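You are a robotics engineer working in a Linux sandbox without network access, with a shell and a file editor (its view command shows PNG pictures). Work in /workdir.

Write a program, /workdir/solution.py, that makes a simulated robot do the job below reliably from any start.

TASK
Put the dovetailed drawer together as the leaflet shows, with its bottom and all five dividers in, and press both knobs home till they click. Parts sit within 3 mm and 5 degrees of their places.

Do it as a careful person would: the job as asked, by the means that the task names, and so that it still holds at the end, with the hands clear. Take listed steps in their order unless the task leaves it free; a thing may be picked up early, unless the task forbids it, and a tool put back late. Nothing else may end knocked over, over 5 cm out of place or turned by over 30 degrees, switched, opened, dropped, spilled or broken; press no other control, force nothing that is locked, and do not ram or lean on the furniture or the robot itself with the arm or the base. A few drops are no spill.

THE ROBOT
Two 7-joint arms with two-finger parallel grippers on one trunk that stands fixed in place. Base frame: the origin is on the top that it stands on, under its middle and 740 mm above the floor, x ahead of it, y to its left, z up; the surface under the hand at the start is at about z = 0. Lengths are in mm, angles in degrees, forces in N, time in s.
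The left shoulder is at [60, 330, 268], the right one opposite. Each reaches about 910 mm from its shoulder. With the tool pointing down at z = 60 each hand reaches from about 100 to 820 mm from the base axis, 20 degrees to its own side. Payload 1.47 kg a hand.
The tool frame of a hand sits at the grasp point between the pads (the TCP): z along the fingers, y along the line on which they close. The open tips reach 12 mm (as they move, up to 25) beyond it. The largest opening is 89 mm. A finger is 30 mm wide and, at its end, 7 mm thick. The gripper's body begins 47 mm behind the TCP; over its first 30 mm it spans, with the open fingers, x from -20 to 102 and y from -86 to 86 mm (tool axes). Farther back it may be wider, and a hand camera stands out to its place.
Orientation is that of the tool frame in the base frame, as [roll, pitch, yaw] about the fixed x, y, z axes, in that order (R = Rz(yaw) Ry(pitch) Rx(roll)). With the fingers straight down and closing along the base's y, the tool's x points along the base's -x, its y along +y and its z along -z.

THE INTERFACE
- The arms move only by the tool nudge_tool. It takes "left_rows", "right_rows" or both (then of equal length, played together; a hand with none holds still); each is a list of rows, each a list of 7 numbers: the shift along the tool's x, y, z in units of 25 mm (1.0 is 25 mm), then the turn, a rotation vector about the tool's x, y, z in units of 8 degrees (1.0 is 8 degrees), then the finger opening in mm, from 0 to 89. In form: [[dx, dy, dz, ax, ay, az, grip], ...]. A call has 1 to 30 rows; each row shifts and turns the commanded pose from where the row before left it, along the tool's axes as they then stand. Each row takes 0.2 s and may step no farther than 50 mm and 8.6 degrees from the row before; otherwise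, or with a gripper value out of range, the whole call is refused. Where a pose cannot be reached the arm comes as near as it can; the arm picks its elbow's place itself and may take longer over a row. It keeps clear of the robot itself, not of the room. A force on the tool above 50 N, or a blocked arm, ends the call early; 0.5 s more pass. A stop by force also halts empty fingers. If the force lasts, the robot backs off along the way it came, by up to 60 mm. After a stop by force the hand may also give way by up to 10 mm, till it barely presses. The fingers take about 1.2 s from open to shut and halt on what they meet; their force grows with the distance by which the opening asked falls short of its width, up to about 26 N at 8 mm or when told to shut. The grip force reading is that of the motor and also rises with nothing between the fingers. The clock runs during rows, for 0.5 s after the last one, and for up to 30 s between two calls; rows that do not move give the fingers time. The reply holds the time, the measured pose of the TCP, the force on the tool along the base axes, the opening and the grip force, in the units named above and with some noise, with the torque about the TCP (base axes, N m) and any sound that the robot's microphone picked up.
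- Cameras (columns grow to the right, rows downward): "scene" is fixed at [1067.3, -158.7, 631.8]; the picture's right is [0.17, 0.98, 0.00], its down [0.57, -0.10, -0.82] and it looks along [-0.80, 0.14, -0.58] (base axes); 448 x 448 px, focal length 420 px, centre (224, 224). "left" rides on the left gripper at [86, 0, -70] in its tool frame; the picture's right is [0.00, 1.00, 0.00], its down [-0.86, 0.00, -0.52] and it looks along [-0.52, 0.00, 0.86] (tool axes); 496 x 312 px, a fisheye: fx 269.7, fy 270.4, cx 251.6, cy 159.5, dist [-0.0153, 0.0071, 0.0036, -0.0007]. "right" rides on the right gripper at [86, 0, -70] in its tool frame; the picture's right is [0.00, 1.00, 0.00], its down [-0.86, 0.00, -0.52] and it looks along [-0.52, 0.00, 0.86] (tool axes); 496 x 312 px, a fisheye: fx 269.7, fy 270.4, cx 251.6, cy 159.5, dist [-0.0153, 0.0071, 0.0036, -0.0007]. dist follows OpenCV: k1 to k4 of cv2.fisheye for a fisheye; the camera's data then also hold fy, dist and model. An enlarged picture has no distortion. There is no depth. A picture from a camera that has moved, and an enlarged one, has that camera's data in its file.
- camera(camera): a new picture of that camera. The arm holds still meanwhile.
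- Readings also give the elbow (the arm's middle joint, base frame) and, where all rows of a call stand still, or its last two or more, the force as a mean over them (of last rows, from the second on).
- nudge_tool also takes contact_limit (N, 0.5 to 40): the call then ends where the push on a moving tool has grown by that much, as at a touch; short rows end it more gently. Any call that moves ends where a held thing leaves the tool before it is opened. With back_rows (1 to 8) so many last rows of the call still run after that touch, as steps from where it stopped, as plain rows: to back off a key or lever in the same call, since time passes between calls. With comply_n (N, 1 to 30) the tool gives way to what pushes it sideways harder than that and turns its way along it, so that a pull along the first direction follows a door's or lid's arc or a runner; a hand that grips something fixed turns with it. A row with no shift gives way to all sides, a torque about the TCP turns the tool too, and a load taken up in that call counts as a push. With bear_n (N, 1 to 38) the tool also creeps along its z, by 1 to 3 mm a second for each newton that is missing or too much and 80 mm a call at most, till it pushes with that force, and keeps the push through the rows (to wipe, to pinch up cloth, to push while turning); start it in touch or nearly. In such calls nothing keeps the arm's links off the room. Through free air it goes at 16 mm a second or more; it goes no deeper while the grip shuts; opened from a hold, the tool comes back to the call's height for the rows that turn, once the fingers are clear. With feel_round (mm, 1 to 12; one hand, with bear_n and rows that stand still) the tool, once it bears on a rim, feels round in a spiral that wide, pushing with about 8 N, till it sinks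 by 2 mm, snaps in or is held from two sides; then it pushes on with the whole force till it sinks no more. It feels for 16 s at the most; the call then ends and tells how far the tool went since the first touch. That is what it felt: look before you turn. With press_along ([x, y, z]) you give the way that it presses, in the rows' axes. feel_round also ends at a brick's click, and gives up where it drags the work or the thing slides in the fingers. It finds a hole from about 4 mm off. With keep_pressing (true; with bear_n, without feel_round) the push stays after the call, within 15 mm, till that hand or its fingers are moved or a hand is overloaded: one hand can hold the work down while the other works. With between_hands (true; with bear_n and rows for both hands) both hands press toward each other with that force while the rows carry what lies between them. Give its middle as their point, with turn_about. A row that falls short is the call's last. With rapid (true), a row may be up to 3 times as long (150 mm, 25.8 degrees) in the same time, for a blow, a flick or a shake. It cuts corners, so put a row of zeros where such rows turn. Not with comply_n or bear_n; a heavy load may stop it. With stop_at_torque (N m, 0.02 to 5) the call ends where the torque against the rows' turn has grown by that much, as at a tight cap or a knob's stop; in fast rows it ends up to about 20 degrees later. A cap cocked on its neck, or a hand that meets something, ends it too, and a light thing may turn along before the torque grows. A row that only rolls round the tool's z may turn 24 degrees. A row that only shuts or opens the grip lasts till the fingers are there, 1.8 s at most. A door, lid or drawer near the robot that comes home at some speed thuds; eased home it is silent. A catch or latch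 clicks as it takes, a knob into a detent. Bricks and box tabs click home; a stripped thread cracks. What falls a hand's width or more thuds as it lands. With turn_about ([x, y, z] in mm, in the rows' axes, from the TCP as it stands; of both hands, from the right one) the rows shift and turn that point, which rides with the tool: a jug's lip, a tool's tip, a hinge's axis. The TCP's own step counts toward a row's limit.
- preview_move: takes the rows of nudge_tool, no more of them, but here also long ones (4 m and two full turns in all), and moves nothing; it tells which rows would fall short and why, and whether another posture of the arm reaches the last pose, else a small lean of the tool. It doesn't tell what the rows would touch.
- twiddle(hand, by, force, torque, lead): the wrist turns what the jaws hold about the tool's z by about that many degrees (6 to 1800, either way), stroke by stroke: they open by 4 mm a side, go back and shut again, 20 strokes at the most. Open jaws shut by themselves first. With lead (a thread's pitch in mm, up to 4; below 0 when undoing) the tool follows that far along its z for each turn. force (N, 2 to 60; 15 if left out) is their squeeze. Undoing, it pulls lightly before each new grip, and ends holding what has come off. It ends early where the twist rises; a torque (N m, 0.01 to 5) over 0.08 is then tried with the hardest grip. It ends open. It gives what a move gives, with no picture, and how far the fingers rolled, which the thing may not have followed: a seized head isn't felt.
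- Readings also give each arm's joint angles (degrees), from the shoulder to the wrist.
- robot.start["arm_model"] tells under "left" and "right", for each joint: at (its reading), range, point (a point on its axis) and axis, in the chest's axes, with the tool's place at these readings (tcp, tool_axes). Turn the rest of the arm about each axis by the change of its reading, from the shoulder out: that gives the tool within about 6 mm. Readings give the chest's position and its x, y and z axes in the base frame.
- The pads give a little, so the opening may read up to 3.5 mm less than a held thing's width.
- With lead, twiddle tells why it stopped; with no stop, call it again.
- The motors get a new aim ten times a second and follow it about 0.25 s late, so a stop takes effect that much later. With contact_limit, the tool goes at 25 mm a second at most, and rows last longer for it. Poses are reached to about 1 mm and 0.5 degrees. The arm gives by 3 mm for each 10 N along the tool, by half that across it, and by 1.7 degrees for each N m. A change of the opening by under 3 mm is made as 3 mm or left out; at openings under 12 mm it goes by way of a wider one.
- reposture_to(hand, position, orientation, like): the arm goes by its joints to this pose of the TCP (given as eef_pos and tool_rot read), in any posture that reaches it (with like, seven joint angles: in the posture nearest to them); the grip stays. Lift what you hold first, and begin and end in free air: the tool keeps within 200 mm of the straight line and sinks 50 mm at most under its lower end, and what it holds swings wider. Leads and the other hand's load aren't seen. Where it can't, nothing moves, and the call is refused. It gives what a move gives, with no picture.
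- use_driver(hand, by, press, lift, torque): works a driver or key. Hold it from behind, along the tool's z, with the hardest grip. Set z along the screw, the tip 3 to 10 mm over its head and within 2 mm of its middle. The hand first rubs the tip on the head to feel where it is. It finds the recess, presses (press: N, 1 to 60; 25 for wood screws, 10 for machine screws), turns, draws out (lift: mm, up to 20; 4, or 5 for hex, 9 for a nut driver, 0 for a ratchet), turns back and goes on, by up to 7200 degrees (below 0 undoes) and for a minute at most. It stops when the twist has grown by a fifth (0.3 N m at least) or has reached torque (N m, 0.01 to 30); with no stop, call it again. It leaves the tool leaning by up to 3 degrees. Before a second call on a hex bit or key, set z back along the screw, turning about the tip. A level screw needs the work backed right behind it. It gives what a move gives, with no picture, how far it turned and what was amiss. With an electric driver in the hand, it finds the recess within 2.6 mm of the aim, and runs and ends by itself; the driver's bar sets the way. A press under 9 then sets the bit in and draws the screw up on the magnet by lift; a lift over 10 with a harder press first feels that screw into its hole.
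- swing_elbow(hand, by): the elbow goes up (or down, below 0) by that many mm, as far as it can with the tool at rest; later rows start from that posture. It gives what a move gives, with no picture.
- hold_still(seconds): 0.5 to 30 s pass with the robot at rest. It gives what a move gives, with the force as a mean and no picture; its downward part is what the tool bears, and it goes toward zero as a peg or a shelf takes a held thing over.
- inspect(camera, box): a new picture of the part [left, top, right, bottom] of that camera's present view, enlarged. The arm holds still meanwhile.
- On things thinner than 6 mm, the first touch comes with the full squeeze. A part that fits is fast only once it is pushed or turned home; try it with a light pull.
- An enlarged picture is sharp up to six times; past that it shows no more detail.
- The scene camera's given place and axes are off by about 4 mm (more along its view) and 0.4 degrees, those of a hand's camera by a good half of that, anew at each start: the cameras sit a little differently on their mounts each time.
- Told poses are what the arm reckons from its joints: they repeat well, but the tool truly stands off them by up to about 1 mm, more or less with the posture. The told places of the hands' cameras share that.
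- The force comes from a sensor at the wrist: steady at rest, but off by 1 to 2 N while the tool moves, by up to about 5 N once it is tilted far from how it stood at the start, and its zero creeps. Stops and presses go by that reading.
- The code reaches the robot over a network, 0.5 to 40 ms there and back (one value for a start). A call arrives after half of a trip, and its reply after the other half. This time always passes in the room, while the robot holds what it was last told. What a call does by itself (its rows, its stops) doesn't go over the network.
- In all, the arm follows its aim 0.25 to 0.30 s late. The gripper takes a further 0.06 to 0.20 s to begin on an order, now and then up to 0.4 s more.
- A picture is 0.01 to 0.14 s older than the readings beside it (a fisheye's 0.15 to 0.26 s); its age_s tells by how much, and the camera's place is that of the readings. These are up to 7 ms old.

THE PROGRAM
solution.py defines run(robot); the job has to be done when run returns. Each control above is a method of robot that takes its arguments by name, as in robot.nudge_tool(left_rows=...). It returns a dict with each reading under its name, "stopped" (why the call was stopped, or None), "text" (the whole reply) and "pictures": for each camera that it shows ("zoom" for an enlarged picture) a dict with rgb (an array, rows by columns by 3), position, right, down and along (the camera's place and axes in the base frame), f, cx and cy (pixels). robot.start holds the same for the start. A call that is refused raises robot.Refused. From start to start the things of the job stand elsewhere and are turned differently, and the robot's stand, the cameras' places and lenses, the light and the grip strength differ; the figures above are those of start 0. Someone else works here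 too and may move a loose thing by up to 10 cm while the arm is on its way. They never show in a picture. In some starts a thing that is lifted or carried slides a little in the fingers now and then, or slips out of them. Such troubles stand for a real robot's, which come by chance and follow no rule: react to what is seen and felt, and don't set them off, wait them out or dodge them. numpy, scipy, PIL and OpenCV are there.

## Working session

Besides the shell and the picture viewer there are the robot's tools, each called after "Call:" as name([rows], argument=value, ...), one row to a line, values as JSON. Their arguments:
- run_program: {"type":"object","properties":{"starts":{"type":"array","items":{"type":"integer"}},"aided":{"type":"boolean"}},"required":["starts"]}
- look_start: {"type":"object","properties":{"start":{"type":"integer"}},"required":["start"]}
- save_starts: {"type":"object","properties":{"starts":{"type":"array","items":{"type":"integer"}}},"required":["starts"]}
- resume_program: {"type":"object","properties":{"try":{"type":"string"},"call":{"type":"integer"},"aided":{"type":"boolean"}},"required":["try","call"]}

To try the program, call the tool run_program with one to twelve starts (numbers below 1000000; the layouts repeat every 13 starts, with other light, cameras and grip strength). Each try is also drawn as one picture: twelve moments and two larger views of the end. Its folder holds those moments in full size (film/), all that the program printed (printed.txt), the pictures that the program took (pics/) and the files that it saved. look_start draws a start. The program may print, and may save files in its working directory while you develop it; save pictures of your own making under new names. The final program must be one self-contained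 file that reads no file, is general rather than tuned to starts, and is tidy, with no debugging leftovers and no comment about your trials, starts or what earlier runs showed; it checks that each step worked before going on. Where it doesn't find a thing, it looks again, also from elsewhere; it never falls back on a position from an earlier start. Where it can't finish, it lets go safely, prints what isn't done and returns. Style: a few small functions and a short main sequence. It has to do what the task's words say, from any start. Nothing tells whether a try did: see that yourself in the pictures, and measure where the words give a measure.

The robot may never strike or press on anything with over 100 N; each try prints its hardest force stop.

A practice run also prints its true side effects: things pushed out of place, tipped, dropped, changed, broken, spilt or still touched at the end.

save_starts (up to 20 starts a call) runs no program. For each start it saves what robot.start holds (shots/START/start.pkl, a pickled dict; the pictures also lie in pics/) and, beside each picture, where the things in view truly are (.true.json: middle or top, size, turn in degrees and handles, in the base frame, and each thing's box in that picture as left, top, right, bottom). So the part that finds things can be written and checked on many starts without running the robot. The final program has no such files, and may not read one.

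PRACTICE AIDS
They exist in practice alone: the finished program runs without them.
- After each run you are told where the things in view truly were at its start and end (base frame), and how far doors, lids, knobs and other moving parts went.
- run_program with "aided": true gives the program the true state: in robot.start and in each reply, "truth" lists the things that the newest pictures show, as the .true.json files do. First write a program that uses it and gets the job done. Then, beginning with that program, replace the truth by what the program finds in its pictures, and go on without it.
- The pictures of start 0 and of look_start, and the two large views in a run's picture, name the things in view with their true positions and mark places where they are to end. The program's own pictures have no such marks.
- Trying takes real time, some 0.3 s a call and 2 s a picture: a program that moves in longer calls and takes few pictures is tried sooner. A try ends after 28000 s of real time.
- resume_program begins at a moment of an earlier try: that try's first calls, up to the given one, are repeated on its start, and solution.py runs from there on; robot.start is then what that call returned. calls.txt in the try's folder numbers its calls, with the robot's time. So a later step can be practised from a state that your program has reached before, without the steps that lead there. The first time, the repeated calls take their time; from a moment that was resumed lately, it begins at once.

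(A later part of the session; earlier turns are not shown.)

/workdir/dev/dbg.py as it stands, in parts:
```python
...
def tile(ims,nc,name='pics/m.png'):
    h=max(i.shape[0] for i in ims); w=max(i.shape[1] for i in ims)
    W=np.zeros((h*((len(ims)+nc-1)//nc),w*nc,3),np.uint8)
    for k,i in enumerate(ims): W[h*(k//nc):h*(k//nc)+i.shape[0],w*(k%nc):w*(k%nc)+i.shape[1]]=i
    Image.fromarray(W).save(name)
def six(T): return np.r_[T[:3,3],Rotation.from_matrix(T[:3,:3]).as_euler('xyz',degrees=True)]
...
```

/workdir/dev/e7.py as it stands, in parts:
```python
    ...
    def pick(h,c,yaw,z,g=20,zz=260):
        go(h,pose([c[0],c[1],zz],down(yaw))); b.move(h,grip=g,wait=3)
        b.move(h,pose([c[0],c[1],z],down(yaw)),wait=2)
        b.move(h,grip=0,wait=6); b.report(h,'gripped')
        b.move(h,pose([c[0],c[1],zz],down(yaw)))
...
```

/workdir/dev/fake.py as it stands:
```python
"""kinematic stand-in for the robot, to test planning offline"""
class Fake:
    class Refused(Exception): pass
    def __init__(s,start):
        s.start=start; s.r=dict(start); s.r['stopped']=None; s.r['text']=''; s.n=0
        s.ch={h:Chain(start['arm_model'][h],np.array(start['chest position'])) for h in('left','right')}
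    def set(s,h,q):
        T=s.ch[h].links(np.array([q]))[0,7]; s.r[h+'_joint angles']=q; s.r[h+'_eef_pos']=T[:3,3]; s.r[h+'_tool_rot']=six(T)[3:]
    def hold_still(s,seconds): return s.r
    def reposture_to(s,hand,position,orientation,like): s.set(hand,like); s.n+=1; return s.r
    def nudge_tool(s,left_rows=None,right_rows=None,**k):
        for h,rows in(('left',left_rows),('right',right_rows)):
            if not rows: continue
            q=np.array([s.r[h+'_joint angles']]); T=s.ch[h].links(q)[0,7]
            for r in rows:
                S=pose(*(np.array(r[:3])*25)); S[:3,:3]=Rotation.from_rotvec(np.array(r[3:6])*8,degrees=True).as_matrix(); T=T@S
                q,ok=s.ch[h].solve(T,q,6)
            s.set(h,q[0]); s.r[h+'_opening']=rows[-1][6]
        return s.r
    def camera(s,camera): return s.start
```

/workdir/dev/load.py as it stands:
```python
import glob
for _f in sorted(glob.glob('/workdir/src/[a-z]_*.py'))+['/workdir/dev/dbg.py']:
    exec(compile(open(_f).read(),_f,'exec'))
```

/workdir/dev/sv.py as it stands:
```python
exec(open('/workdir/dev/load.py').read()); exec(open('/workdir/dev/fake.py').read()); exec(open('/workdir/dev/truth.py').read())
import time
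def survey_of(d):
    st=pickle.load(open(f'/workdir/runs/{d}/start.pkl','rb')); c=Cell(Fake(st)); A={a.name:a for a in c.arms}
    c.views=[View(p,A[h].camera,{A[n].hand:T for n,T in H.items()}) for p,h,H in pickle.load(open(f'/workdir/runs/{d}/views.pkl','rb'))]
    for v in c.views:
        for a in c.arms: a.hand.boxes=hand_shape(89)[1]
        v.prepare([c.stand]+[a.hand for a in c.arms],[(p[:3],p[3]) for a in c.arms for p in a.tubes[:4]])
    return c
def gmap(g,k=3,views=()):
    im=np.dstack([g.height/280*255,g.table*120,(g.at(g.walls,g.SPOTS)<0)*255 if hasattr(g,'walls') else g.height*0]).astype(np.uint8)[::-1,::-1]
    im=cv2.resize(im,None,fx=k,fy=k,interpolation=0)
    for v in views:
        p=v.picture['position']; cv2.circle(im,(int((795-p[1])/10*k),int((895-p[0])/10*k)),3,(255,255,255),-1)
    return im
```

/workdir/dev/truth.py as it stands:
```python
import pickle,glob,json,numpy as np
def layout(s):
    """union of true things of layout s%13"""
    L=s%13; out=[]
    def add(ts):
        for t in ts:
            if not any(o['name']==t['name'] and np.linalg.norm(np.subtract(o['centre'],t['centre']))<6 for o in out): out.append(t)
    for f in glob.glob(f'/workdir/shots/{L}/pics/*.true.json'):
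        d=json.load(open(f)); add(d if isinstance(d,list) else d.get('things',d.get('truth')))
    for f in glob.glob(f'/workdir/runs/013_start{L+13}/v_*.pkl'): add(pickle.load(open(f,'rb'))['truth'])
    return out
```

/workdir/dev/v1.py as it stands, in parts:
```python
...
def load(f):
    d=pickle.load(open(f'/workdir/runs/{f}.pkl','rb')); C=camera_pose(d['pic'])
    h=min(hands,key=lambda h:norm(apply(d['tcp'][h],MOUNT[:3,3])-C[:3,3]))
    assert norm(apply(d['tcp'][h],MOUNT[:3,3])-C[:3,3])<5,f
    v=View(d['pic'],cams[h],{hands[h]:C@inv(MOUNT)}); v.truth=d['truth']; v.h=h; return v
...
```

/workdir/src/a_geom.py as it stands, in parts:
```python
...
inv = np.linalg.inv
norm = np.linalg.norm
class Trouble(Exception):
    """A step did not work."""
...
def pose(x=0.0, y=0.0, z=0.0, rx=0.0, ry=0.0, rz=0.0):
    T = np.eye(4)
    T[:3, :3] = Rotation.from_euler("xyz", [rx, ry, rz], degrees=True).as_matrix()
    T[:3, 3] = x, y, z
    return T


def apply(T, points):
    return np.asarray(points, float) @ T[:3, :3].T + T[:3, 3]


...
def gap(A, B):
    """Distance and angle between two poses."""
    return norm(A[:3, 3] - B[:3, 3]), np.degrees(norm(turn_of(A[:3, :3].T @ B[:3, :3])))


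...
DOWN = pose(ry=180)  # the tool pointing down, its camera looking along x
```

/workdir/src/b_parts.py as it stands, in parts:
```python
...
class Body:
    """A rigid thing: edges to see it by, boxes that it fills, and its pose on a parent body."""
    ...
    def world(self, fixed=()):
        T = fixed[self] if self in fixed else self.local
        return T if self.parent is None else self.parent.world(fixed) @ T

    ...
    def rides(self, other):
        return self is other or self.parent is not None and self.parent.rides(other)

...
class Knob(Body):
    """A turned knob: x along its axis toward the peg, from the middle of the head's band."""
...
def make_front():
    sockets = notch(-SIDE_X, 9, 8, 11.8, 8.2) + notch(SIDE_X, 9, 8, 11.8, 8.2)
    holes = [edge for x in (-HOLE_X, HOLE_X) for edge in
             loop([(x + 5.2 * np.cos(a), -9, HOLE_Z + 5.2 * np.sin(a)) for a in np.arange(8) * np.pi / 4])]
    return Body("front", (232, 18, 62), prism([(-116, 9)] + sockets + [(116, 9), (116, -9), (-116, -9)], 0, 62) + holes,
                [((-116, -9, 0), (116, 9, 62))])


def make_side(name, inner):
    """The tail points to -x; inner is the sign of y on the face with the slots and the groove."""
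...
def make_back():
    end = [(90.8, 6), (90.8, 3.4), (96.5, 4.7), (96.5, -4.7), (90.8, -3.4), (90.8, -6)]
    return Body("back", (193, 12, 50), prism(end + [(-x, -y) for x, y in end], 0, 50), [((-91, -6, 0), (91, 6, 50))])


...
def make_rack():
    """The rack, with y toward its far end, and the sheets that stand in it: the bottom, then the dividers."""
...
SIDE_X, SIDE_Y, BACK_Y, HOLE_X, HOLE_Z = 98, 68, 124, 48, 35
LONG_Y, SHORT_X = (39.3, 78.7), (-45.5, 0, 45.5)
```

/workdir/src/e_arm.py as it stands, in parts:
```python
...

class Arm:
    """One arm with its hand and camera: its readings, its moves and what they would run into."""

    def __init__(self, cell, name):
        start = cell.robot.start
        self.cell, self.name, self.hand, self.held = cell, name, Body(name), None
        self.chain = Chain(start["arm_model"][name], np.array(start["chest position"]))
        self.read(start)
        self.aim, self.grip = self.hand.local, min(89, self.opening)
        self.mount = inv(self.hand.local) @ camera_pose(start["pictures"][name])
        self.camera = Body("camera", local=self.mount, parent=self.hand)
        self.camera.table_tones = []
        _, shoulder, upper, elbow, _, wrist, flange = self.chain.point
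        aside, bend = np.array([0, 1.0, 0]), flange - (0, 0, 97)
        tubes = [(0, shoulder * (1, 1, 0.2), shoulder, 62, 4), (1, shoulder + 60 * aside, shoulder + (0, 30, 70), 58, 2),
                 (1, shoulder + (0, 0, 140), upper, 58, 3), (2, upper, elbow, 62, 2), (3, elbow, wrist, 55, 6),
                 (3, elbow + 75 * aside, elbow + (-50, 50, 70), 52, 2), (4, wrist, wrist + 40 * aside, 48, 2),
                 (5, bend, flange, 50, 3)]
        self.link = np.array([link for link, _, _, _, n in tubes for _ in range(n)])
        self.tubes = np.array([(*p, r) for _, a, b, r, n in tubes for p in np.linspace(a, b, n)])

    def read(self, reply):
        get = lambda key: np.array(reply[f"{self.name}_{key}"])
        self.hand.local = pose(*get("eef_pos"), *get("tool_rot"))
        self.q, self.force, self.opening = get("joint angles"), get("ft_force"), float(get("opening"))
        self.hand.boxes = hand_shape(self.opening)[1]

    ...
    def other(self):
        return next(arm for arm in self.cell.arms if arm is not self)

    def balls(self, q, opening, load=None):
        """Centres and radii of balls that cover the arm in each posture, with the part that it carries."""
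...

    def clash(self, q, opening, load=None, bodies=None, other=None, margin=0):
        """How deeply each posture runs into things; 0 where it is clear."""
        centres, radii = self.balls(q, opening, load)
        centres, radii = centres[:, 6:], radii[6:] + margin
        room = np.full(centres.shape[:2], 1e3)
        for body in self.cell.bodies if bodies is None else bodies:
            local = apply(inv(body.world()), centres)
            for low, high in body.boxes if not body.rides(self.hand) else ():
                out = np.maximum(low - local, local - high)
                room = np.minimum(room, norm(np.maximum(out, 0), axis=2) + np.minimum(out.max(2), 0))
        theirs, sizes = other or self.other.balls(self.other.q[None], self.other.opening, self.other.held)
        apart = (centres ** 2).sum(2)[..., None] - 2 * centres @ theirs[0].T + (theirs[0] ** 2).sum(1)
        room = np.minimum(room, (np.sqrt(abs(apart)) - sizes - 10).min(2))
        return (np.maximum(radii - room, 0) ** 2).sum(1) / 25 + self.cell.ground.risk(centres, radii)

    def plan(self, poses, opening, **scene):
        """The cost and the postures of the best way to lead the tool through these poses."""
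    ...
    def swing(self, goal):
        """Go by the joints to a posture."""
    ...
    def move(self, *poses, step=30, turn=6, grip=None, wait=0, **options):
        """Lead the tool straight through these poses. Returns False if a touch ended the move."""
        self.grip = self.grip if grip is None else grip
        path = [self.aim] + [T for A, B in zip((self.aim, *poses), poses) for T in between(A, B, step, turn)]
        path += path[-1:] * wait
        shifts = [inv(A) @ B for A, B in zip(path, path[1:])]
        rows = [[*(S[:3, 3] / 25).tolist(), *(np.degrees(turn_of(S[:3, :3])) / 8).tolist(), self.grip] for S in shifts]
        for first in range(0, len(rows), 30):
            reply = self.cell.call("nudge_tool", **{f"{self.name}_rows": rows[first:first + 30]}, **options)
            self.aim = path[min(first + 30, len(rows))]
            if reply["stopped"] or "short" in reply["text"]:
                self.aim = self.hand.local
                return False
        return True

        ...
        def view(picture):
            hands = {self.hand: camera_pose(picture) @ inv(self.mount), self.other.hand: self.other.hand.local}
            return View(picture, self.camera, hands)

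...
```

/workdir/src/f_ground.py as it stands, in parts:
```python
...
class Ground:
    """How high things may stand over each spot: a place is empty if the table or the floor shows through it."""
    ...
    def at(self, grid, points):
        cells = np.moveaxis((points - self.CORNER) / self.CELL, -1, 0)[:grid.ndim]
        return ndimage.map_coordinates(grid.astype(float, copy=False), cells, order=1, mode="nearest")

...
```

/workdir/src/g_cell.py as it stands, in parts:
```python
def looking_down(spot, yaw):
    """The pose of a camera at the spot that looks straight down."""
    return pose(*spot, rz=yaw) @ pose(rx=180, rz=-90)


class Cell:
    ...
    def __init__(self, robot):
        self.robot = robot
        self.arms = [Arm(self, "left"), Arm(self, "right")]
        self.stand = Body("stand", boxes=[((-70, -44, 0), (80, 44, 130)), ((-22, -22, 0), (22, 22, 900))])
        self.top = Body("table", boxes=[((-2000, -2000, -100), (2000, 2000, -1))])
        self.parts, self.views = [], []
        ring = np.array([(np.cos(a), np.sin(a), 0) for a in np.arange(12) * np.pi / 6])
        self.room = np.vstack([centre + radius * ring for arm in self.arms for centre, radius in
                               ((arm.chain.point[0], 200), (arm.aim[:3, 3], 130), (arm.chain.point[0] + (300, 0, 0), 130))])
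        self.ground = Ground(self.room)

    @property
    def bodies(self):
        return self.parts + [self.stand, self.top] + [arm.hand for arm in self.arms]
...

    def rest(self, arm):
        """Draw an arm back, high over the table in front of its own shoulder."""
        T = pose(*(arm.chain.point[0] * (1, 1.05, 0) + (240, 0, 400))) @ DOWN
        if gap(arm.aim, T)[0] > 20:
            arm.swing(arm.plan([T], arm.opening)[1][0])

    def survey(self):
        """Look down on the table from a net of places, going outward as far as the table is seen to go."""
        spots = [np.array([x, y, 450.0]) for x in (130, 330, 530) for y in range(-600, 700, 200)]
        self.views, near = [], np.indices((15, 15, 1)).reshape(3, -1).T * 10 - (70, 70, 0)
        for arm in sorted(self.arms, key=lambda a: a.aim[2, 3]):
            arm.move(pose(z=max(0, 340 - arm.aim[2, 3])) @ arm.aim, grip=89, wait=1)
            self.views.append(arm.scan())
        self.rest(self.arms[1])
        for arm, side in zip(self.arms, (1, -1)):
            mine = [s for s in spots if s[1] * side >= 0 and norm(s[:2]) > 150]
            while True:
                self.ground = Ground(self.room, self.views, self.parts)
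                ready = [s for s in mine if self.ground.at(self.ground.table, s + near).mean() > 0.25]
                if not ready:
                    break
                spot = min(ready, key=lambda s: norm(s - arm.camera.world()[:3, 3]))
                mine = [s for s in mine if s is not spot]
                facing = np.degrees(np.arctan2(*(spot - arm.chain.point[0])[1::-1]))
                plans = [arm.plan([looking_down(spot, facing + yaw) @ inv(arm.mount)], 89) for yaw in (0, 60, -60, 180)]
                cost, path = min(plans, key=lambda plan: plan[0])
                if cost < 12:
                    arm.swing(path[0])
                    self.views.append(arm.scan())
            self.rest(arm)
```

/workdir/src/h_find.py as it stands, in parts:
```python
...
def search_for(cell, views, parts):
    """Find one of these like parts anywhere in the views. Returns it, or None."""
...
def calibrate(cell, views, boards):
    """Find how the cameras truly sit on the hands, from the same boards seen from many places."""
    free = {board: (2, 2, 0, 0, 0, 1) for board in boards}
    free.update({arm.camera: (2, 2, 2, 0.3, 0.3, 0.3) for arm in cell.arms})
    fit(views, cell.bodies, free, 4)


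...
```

```bash
cd /workdir && python3 - <<'E'
s=open('/workdir/src/e_arm.py').read()
s=s.replace("def clash(self, q, opening, load=None, bodies=None, other=None, margin=0):","def clash(self, q, opening, load=None, bodies=None, other_q=None, margin=0):")
a=s.index("        centres, radii = centres[:, 6:]"); b=s.index("        return (np.maximum(radii - room")
s=s[:a]+'''        base, base_radii, centres, radii = centres[:, :6], radii[:6], centres[:, 6:], radii[6:] + margin
        room = np.full(centres.shape[:2], 1e3)
        for body in self.cell.bodies if bodies is None else bodies:
            if body.rides(self.hand) or body is self.other.hand:
                continue
            local = apply(inv(body.world()), centres)
            for low, high in body.boxes:
                out = np.maximum(low - local, local - high)
                room = np.minimum(room, norm(np.maximum(out, 0), axis=2) + np.minimum(out.max(2), 0))
        theirs, sizes = self.other.balls(np.array([self.other.q if other_q is None else other_q]), self.other.opening)
        room = np.minimum(room, (spacing(centres, theirs) - sizes - 10).min(2))
        far = len(self.tubes) - 9
        room[:, far:] = np.minimum(room[:, far:], (spacing(centres[:, far:], base) - base_radii).min(2))
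'''+s[b:]
s=s.replace('''class Arm:''','''def spacing(a, b):
    """All distances between two stacks of point sets."""
    return np.sqrt(abs((a ** 2).sum(2)[:, :, None] - 2 * a @ b.transpose(0, 2, 1) + (b ** 2).sum(2)[:, None]))


class Arm:''')
s=s.replace('''if reply["stopped"] or "short" in reply["text"]:
                self.aim = self.hand.local
                return False
        return True''','''if reply["stopped"] or gap(self.aim, self.hand.local)[0] > 12:
                self.aim, self.halt = self.hand.local, reply["stopped"] or "it fell short"
                return False
        return True''')
open('/workdir/src/e_arm.py','w').write(s)

s=open('/workdir/src/g_cell.py').read()
a=s.index("    def rest(self, arm):"); b=s.index("    def survey")
s=s[:a]+'''    def rest(self, arm):
        if abs(arm.q - arm.home).max() > 5:
            arm.swing(arm.home)

    def go(self, arm, poses, opening):
        """Swing an arm to the last of these poses, in a posture from which it can go back through them all."""
        if not arm.other.busy:
            self.rest(arm.other)
        cost, path = arm.plan(poses, opening)
        if cost > HOPELESS:
            raise Trouble(f"the {arm.name} arm finds no clear way")
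        arm.swing(path[-1])

'''+s[b:]
s=s.replace('''        self.ground = Ground(self.room)
''','''        self.ground = Ground(self.room)
        for arm in self.arms:
            arm.home = arm.plan([pose(*(arm.chain.point[0] * (1, 1, 0) + (290, 0, 400))) @ DOWN], 89, other_q=np.zeros(7))[1][0]
''')
s=s.replace("def looking_down","HOPELESS = 300\n\n\ndef looking_down")
open('/workdir/src/g_cell.py','w').write(s)
s=open('/workdir/src/e_arm.py').read()
s=s.replace("self.cell, self.name, self.hand, self.held = cell, name, Body(name), None","self.cell, self.name, self.hand = cell, name, Body(name)\n        self.held, self.busy, self.home, self.halt = None, False, None, None")
open('/workdir/src/e_arm.py','w').write(s)
E
cat > src/i_job.py <<'E'
# ---------------------------------------------------------------- the drawer and where to build it

TILT = 40


class Kit:
    """The parts of the drawer, each with its seat in the drawer."""

    def __init__(self):
        self.drawer = Body("drawer")
        self.front, self.back = make_front(), make_back()
        self.sides = [make_side("left side", -1), make_side("right side", 1)]
        self.rack, (self.bottom, *self.dividers) = make_rack()
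        self.knobs = [Knob(), Knob()]
        self.boards = [self.front, *self.sides, self.back]
        self.parts = self.boards + [self.rack, self.bottom] + self.dividers + self.knobs
        seats = [pose(y=-9)] + [pose(x, SIDE_Y, rz=90) for x in (-SIDE_X, SIDE_X)] + [pose(0, BACK_Y, 12), None]
        seats += [pose(0, 0, 10, rx=-90)] + [pose(0, y, 12) for y in LONG_Y]
        seats += [pose(SHORT_X[k], np.mean(LONG_Y), 12, rz=90) for k in (1, 0, 2)]
        seats += [pose(x, -35.5, HOLE_Z, rz=90) for x in (-HOLE_X, HOLE_X)]
        for part, seat in zip(self.parts, seats):
            part.seat = seat
            part.local = pose(x=-3000) if part.parent is None else part.local


def raised(T, height):
    return pose(z=height) @ T


def grasps(part):
    """Tool poses on the part; the end of a board that lies under the camera stays in its view."""
    if part.name == "knob":
        return [inv(Knob.LYING) @ pose(-3, 0, 27.5) @ DOWN]
    length, _, height = part.size
    shift = 0 if part.name == "front" else max(0, length / 2 - 76)
    depth = {"front": 31, "long divider": 18, "short divider": 18}.get(part.name, 22)
    flips = (0,) if "side" in part.name else (0, 180)
    return [pose(rz=flip) @ pose(-shift, 0, height + 25 - depth) @ DOWN for flip in flips]


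def seats(part):
    """The poses in the drawer that are equally right for the part."""
    alike = part.name not in ("front", "left side", "right side", "knob")
    return [part.seat, part.seat @ pose(rz=180)] if alike else [part.seat]


def clearance(part):
    """The opening with which to come over a part, and how far above it to come first."""
    return part.size[1] + (12 if part.name == "knob" else 18), 40 if part.name == "bottom" else 130


def tilted(site, angle):
    """The drawer's pose when it is tipped over the outer lower edge of its front."""
    return site @ pose(y=-18) @ pose(rx=angle) @ pose(y=18)


def backing(x):
    """The pose of the shut fingers that stand behind the back."""
    return pose(x, BACK_Y + 22, 43, rz=-90) @ DOWN


def way_in(site, part, seat, grasp):
    """The tool's poses from the part's seat outward."""
    if part.name == "bottom":
        return [tilted(site, TILT) @ pose(y=y) @ seat @ grasp for y in (0, 160)] + [
            tilted(site, TILT) @ pose(0, 175, 50) @ seat @ grasp]
    T = site @ seat @ grasp
    if part.name == "knob":
        out = site @ pose(y=-25) @ seat @ grasp
        return [T, out, raised(out, 110)]
    return [T, raised(T, 130)]


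def way_up(part, grasp):
    T = part.world() @ grasp
    return [T, raised(T, clearance(part)[1])]


def helping(site, part, kit):
    """The ways in which the other hand can hold the drawer meanwhile, each as (poses, opening)."""
    if part.name == "bottom":
        holds = [kit.front.seat @ grasp for grasp in grasps(kit.front)]
        return [([tilted(site, TILT) @ T, site @ T, raised(site @ T, 130)], 36) for T in holds]
    if part.name == "knob":
        T = site @ backing(part.seat[0, 3])
        return [([T, raised(T, 130)], 0)]
    return []


def options(cell, kit, site, part, bodies, picks):
    """All ways to bring the part to its seat, as (cost, arm, grasp, seat, the other hand's poses)."""
    found = []
    for (arm, grasp, pick_cost) in picks:
        aids = [(*arm.other.plan(poses, opening, bodies=bodies, other_q=arm.home), poses)
                for poses, opening in helping(site, part, kit)] or [(0, [arm.other.home], None)]
        aid_cost, aid_path, aid = min(aids, key=lambda a: a[0])
        for seat in seats(part) if aid_cost < HOPELESS else ():
            cost, _ = arm.plan(way_in(site, part, seat, grasp), part.size[1] + 6, bodies=bodies, other_q=aid_path[0])
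            found.append((pick_cost + aid_cost + cost, arm, grasp, seat, aid))
    return sorted(found, key=lambda option: option[0]) or [(1e4, None, None, None, None)]


def ways_to_pick(cell, part, bodies):
    """The usable grasps of the part where it stands, as (arm, grasp, cost)."""
    others = [b for b in bodies if b is not part]
    picks = [(arm, grasp, arm.plan(way_up(part, grasp), clearance(part)[0], bodies=others, other_q=arm.other.home)[0])
             for arm in cell.arms for grasp in grasps(part)]
    least = min(cost for _, _, cost in picks)
    return [pick for pick in picks if pick[2] < min(least + 40, HOPELESS)]


def free_room(cell, bodies):
    """A map of the distance to the table's edge, or to the nearest thing on it."""
    ground = cell.ground
    free = ground.table & (ground.height < 20)
    for body in bodies:
        for low, high in body.boxes:
            local = apply(inv(body.world()), ground.SPOTS)[..., :2]
            free &= ~((local > low[:2] - 5) & (local < high[:2] + 5)).all(-1)
    return ground.CELL * (ndimage.distance_transform_edt(free) - ndimage.distance_transform_edt(~free))


def choose_site(cell, kit):
    """A free place for the drawer at which the arms can do every step."""
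    fixed = [cell.stand, cell.top, kit.rack]
    standing = [p for p in kit.parts if p is not kit.front and p not in kit.knobs]
    patch = lambda xs, ys: np.array([(x, y, 0) for x in xs for y in ys], float)
    foot, ahead = patch(np.linspace(-112, 112, 9), np.linspace(-18, 146, 7)), patch((-70, -35, 0, 35, 70), (-70, -45, 165))
    now, later = free_room(cell, standing), free_room(cell, [kit.rack])
    middles, ranked = patch(range(100, 600, 20), range(-400, 420, 20)), []
    for yaw in range(0, 360, 15):
        turn = pose(rz=yaw) @ pose(y=-64)
        room = cell.ground.at(now, middles[:, None] + apply(turn, foot)).min(1)
        spare = cell.ground.at(later, middles[:, None] + apply(turn, ahead)).min(1)
        knobs = sum((abs(apply(inv(turn), k.world()[:3, 3] - middles)[:, :2] - (0, 64)) < (145, 115)).all(1) for k in kit.knobs)
        wrists = [middles[:, None] + apply(turn, [(0, -s * 250 + 100, 0)]) for s in (1, -1)]
        reach = [[abs(norm(w[:, 0, :2] - arm.chain.point[0, :2], axis=1) - 330) for arm in cell.arms] for w in wrists]
        strain = np.minimum(reach[0][0] + reach[1][1], reach[0][1] + reach[1][0])
        cost = np.maximum(35 - room, 0) / 4 + np.maximum(15 - spare, 0) / 5 + 2 * knobs + strain / 80
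        ranked += [(c, pose(*m) @ turn) for c, m in zip(cost[room > 10], middles[room > 10])]
    checks = [kit.bottom, kit.knobs[0], kit.knobs[1], *kit.sides, kit.back, kit.dividers[0], kit.dividers[-1], kit.front]
    scene = {p: fixed + (standing if p in kit.boards[:3] else kit.dividers if p is kit.bottom else []) for p in checks}
    picks = {p: ways_to_pick(cell, p, fixed) for p in checks}
    picks.update({k: [(arm, grasps(k)[0], 0) for arm in cell.arms] for k in kit.knobs})
    best, tried = (np.inf, None), []
    for cost, site in sorted(ranked, key=lambda entry: entry[0]):
        if len(tried) == 14 or cost + 8 > best[0]:
            break
        if all(gap(site, T)[0] > 50 or gap(site, T)[1] > 25 for T in tried):
            tried.append(site)
            for part in checks:
                if cost < best[0]:
                    others = [b for b in scene[part] if b is not part]
                    cost += options(cell, kit, site, part, others, picks[part])[0][0] - min(p[2] for p in picks[part])
            best = min(best, (cost, site), key=lambda entry: entry[0])
    if best[1] is None:
        raise Trouble("there is no room to build the drawer")
    return best[1]


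def take_stock(cell, kit):
    """Survey the table and find every part."""
    cell.survey()
    cell.parts = kit.parts
    for part in (kit.rack, kit.front, kit.back):
        search_for(cell, cell.views, [part])
    first = search_for(cell, cell.views, kit.sides)
    search_for(cell, cell.views, [side for side in kit.sides if side is not first])
    calibrate(cell, cell.views, kit.boards + [kit.rack])
    for knob in kit.knobs:
        search_for(cell, cell.views, [knob])
    cell.ground = Ground(cell.room, cell.views, kit.parts)


E
cat > dev/t6.py <<'E'
import os; os.environ['OPENBLAS_NUM_THREADS']='1'
exec(open('/workdir/dev/sv.py').read())
NAMES={'front':'oak drawer front','left side':'left drawer side','right side':'right drawer side','back':'drawer back','rack':'divider rack'}
def stocked(d,s):
    c=survey_of(f'{d}_start{s}'); kit=Kit(); c.parts=kit.parts; f=f'/tmp/stock_{d}_{s}.pkl'
    if os.path.exists(f):
        for p,T in zip(kit.parts+[a.camera for a in c.arms],pickle.load(open(f,'rb'))): p.local=T
        c.ground=Ground(c.room,c.views,kit.parts)
    else:
        c.survey=lambda:None; take_stock(c,kit); pickle.dump([p.local for p in kit.parts+[a.camera for a in c.arms]],open(f,'wb'))
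    for a in c.arms: c.robot.set(a.name,a.home); a.read(c.robot.r); a.aim=a.hand.local
    return c,kit
def draw(c,kit,site):
    im=gmap(c.ground,4)
    P=lambda p:np.array([((795-q[1])/10*4,(895-q[0])/10*4) for q in p]).astype(np.int32)
    for p in kit.parts:
        for T,col in((p.world(),(255,255,0)),)+(((site@p.seat,(255,255,255)),) if p.seat is not None and p.name!='bottom' else ()):
            lo,hi=p.boxes[0]; cv2.polylines(im,[P(apply(T,[(lo[0],lo[1],0),(hi[0],lo[1],0),(hi[0],hi[1],0),(lo[0],hi[1],0)]))],True,col)
    return im[60:420,60:560]
if __name__=='__main__':
    ims=[]
    for s in map(int,sys.argv[3:]):
        t=time.time(); c,kit=stocked(sys.argv[2],s); t1=time.time(); site=choose_site(c,kit); t2=time.time()
        out=[]; gone=[]
        for p in kit.parts[:3]+[kit.bottom,kit.back]+kit.dividers+kit.knobs:
            bodies=[b for b in c.bodies if b not in gone and b is not p and b not in kit.knobs]; pk=ways_to_pick(c,p,bodies); o=options(c,kit,site,p,bodies,pk)[0]; gone.append(p)
            out.append(f"{o[1].name[0] if o[1] else '-'}{min([x[2] for x in pk],default=999):.0f}/{o[0]:.0f}")
        print(s,round(t1-t),round(t2-t1),six(site)[[0,1,5]],*out); ims.append(draw(c,kit,site))
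    tile(ims,3,sys.argv[1])
E
(python3 dev/t6.py pics/a.png 014 27 28 29 30 31 32 > /tmp/a.txt 2>&1 & python3 dev/t6.py pics/b.png 014 33 34 35 36 38 > /tmp/b.txt 2>&1; wait; cat /tmp/a.txt /tmp/b.txt); python3 -c "
from PIL import Image; import numpy as np
Image.fromarray(np.vstack([np.array(Image.open(f'/workdir/pics/{n}.png')) for n in 'ab'])).save('/workdir/pics/m.png')"
```

```text
27 40 4 [ 380. -124.    0.] l0/0 r1/1 r1/1 l0/1 r1/1 l0/0 r0/0 r0/0 r0/0 r0/0 r0/1 l0/540
28 39 6 [ 320. -104.    0.] r0/0 r1/1 r1/1 l0/1 r1/1 l0/0 l0/0 l1/1 r0/0 r3/3 r4/6 r0/0
29 44 3 [ 263.44  -18.18 -165.  ] l0/0 r0/0 r1/2 r0/3 r3/3 l0/0 r0/0 r0/0 r0/0 r0/0 r0/605 l1/3
30 43 4 [263.44 -61.82 -15.  ] l0/0 r1/2 l0/0 l0/2 r0/0 l0/0 l0/0 l0/0 r0/0 r0/0 r0/3 r1/1
31 42 6 [ 340. -144.    0.] l0/0 r0/0 r0/0 l0/1 r0/0 l0/0 r0/0 r0/0 r0/0 r0/0 r45/47 r0/0
32 41 9 [ 263.44  -38.18 -165.  ] l0/0 r0/0 r1/2 r0/2 r0/0 l0/0 l0/0 r0/0 r0/0 r0/0 l1/2 -999/10000
33 39 5 [320. -64.   0.] l0/0 r1/1 r1/1 l0/1 r0/0 l0/0 r0/0 r0/0 r0/0 r0/0 r0/2 -999/10000
34 30 5 [340.  56.   0.] l1/1 l5/5 l0/0 l2/3 l0/0 l1/1 r0/0 l3/3 r0/0 r0/0 r0/1 -999/10000
35 38 4 [ 303.44  -18.18 -165.  ] l0/0 r1/1 r1/1 r0/2 r0/0 l0/0 l0/0 l0/0 r0/0 r0/0 l0/1 l0/2
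36 43 3 [ 380. -104.    0.] l0/0 r1/1 r1/1 l0/1 r0/0 l0/0 r0/0 r0/0 r0/0 r0/0 r13/13 r0/1
38 43 3 [303.44 -81.82 -15.  ] l0/0 l0/0 r1/1 l0/1 r0/0 l0/0 r1/1 r0/0 r0/0 r0/0 r0/2 r0/0
```

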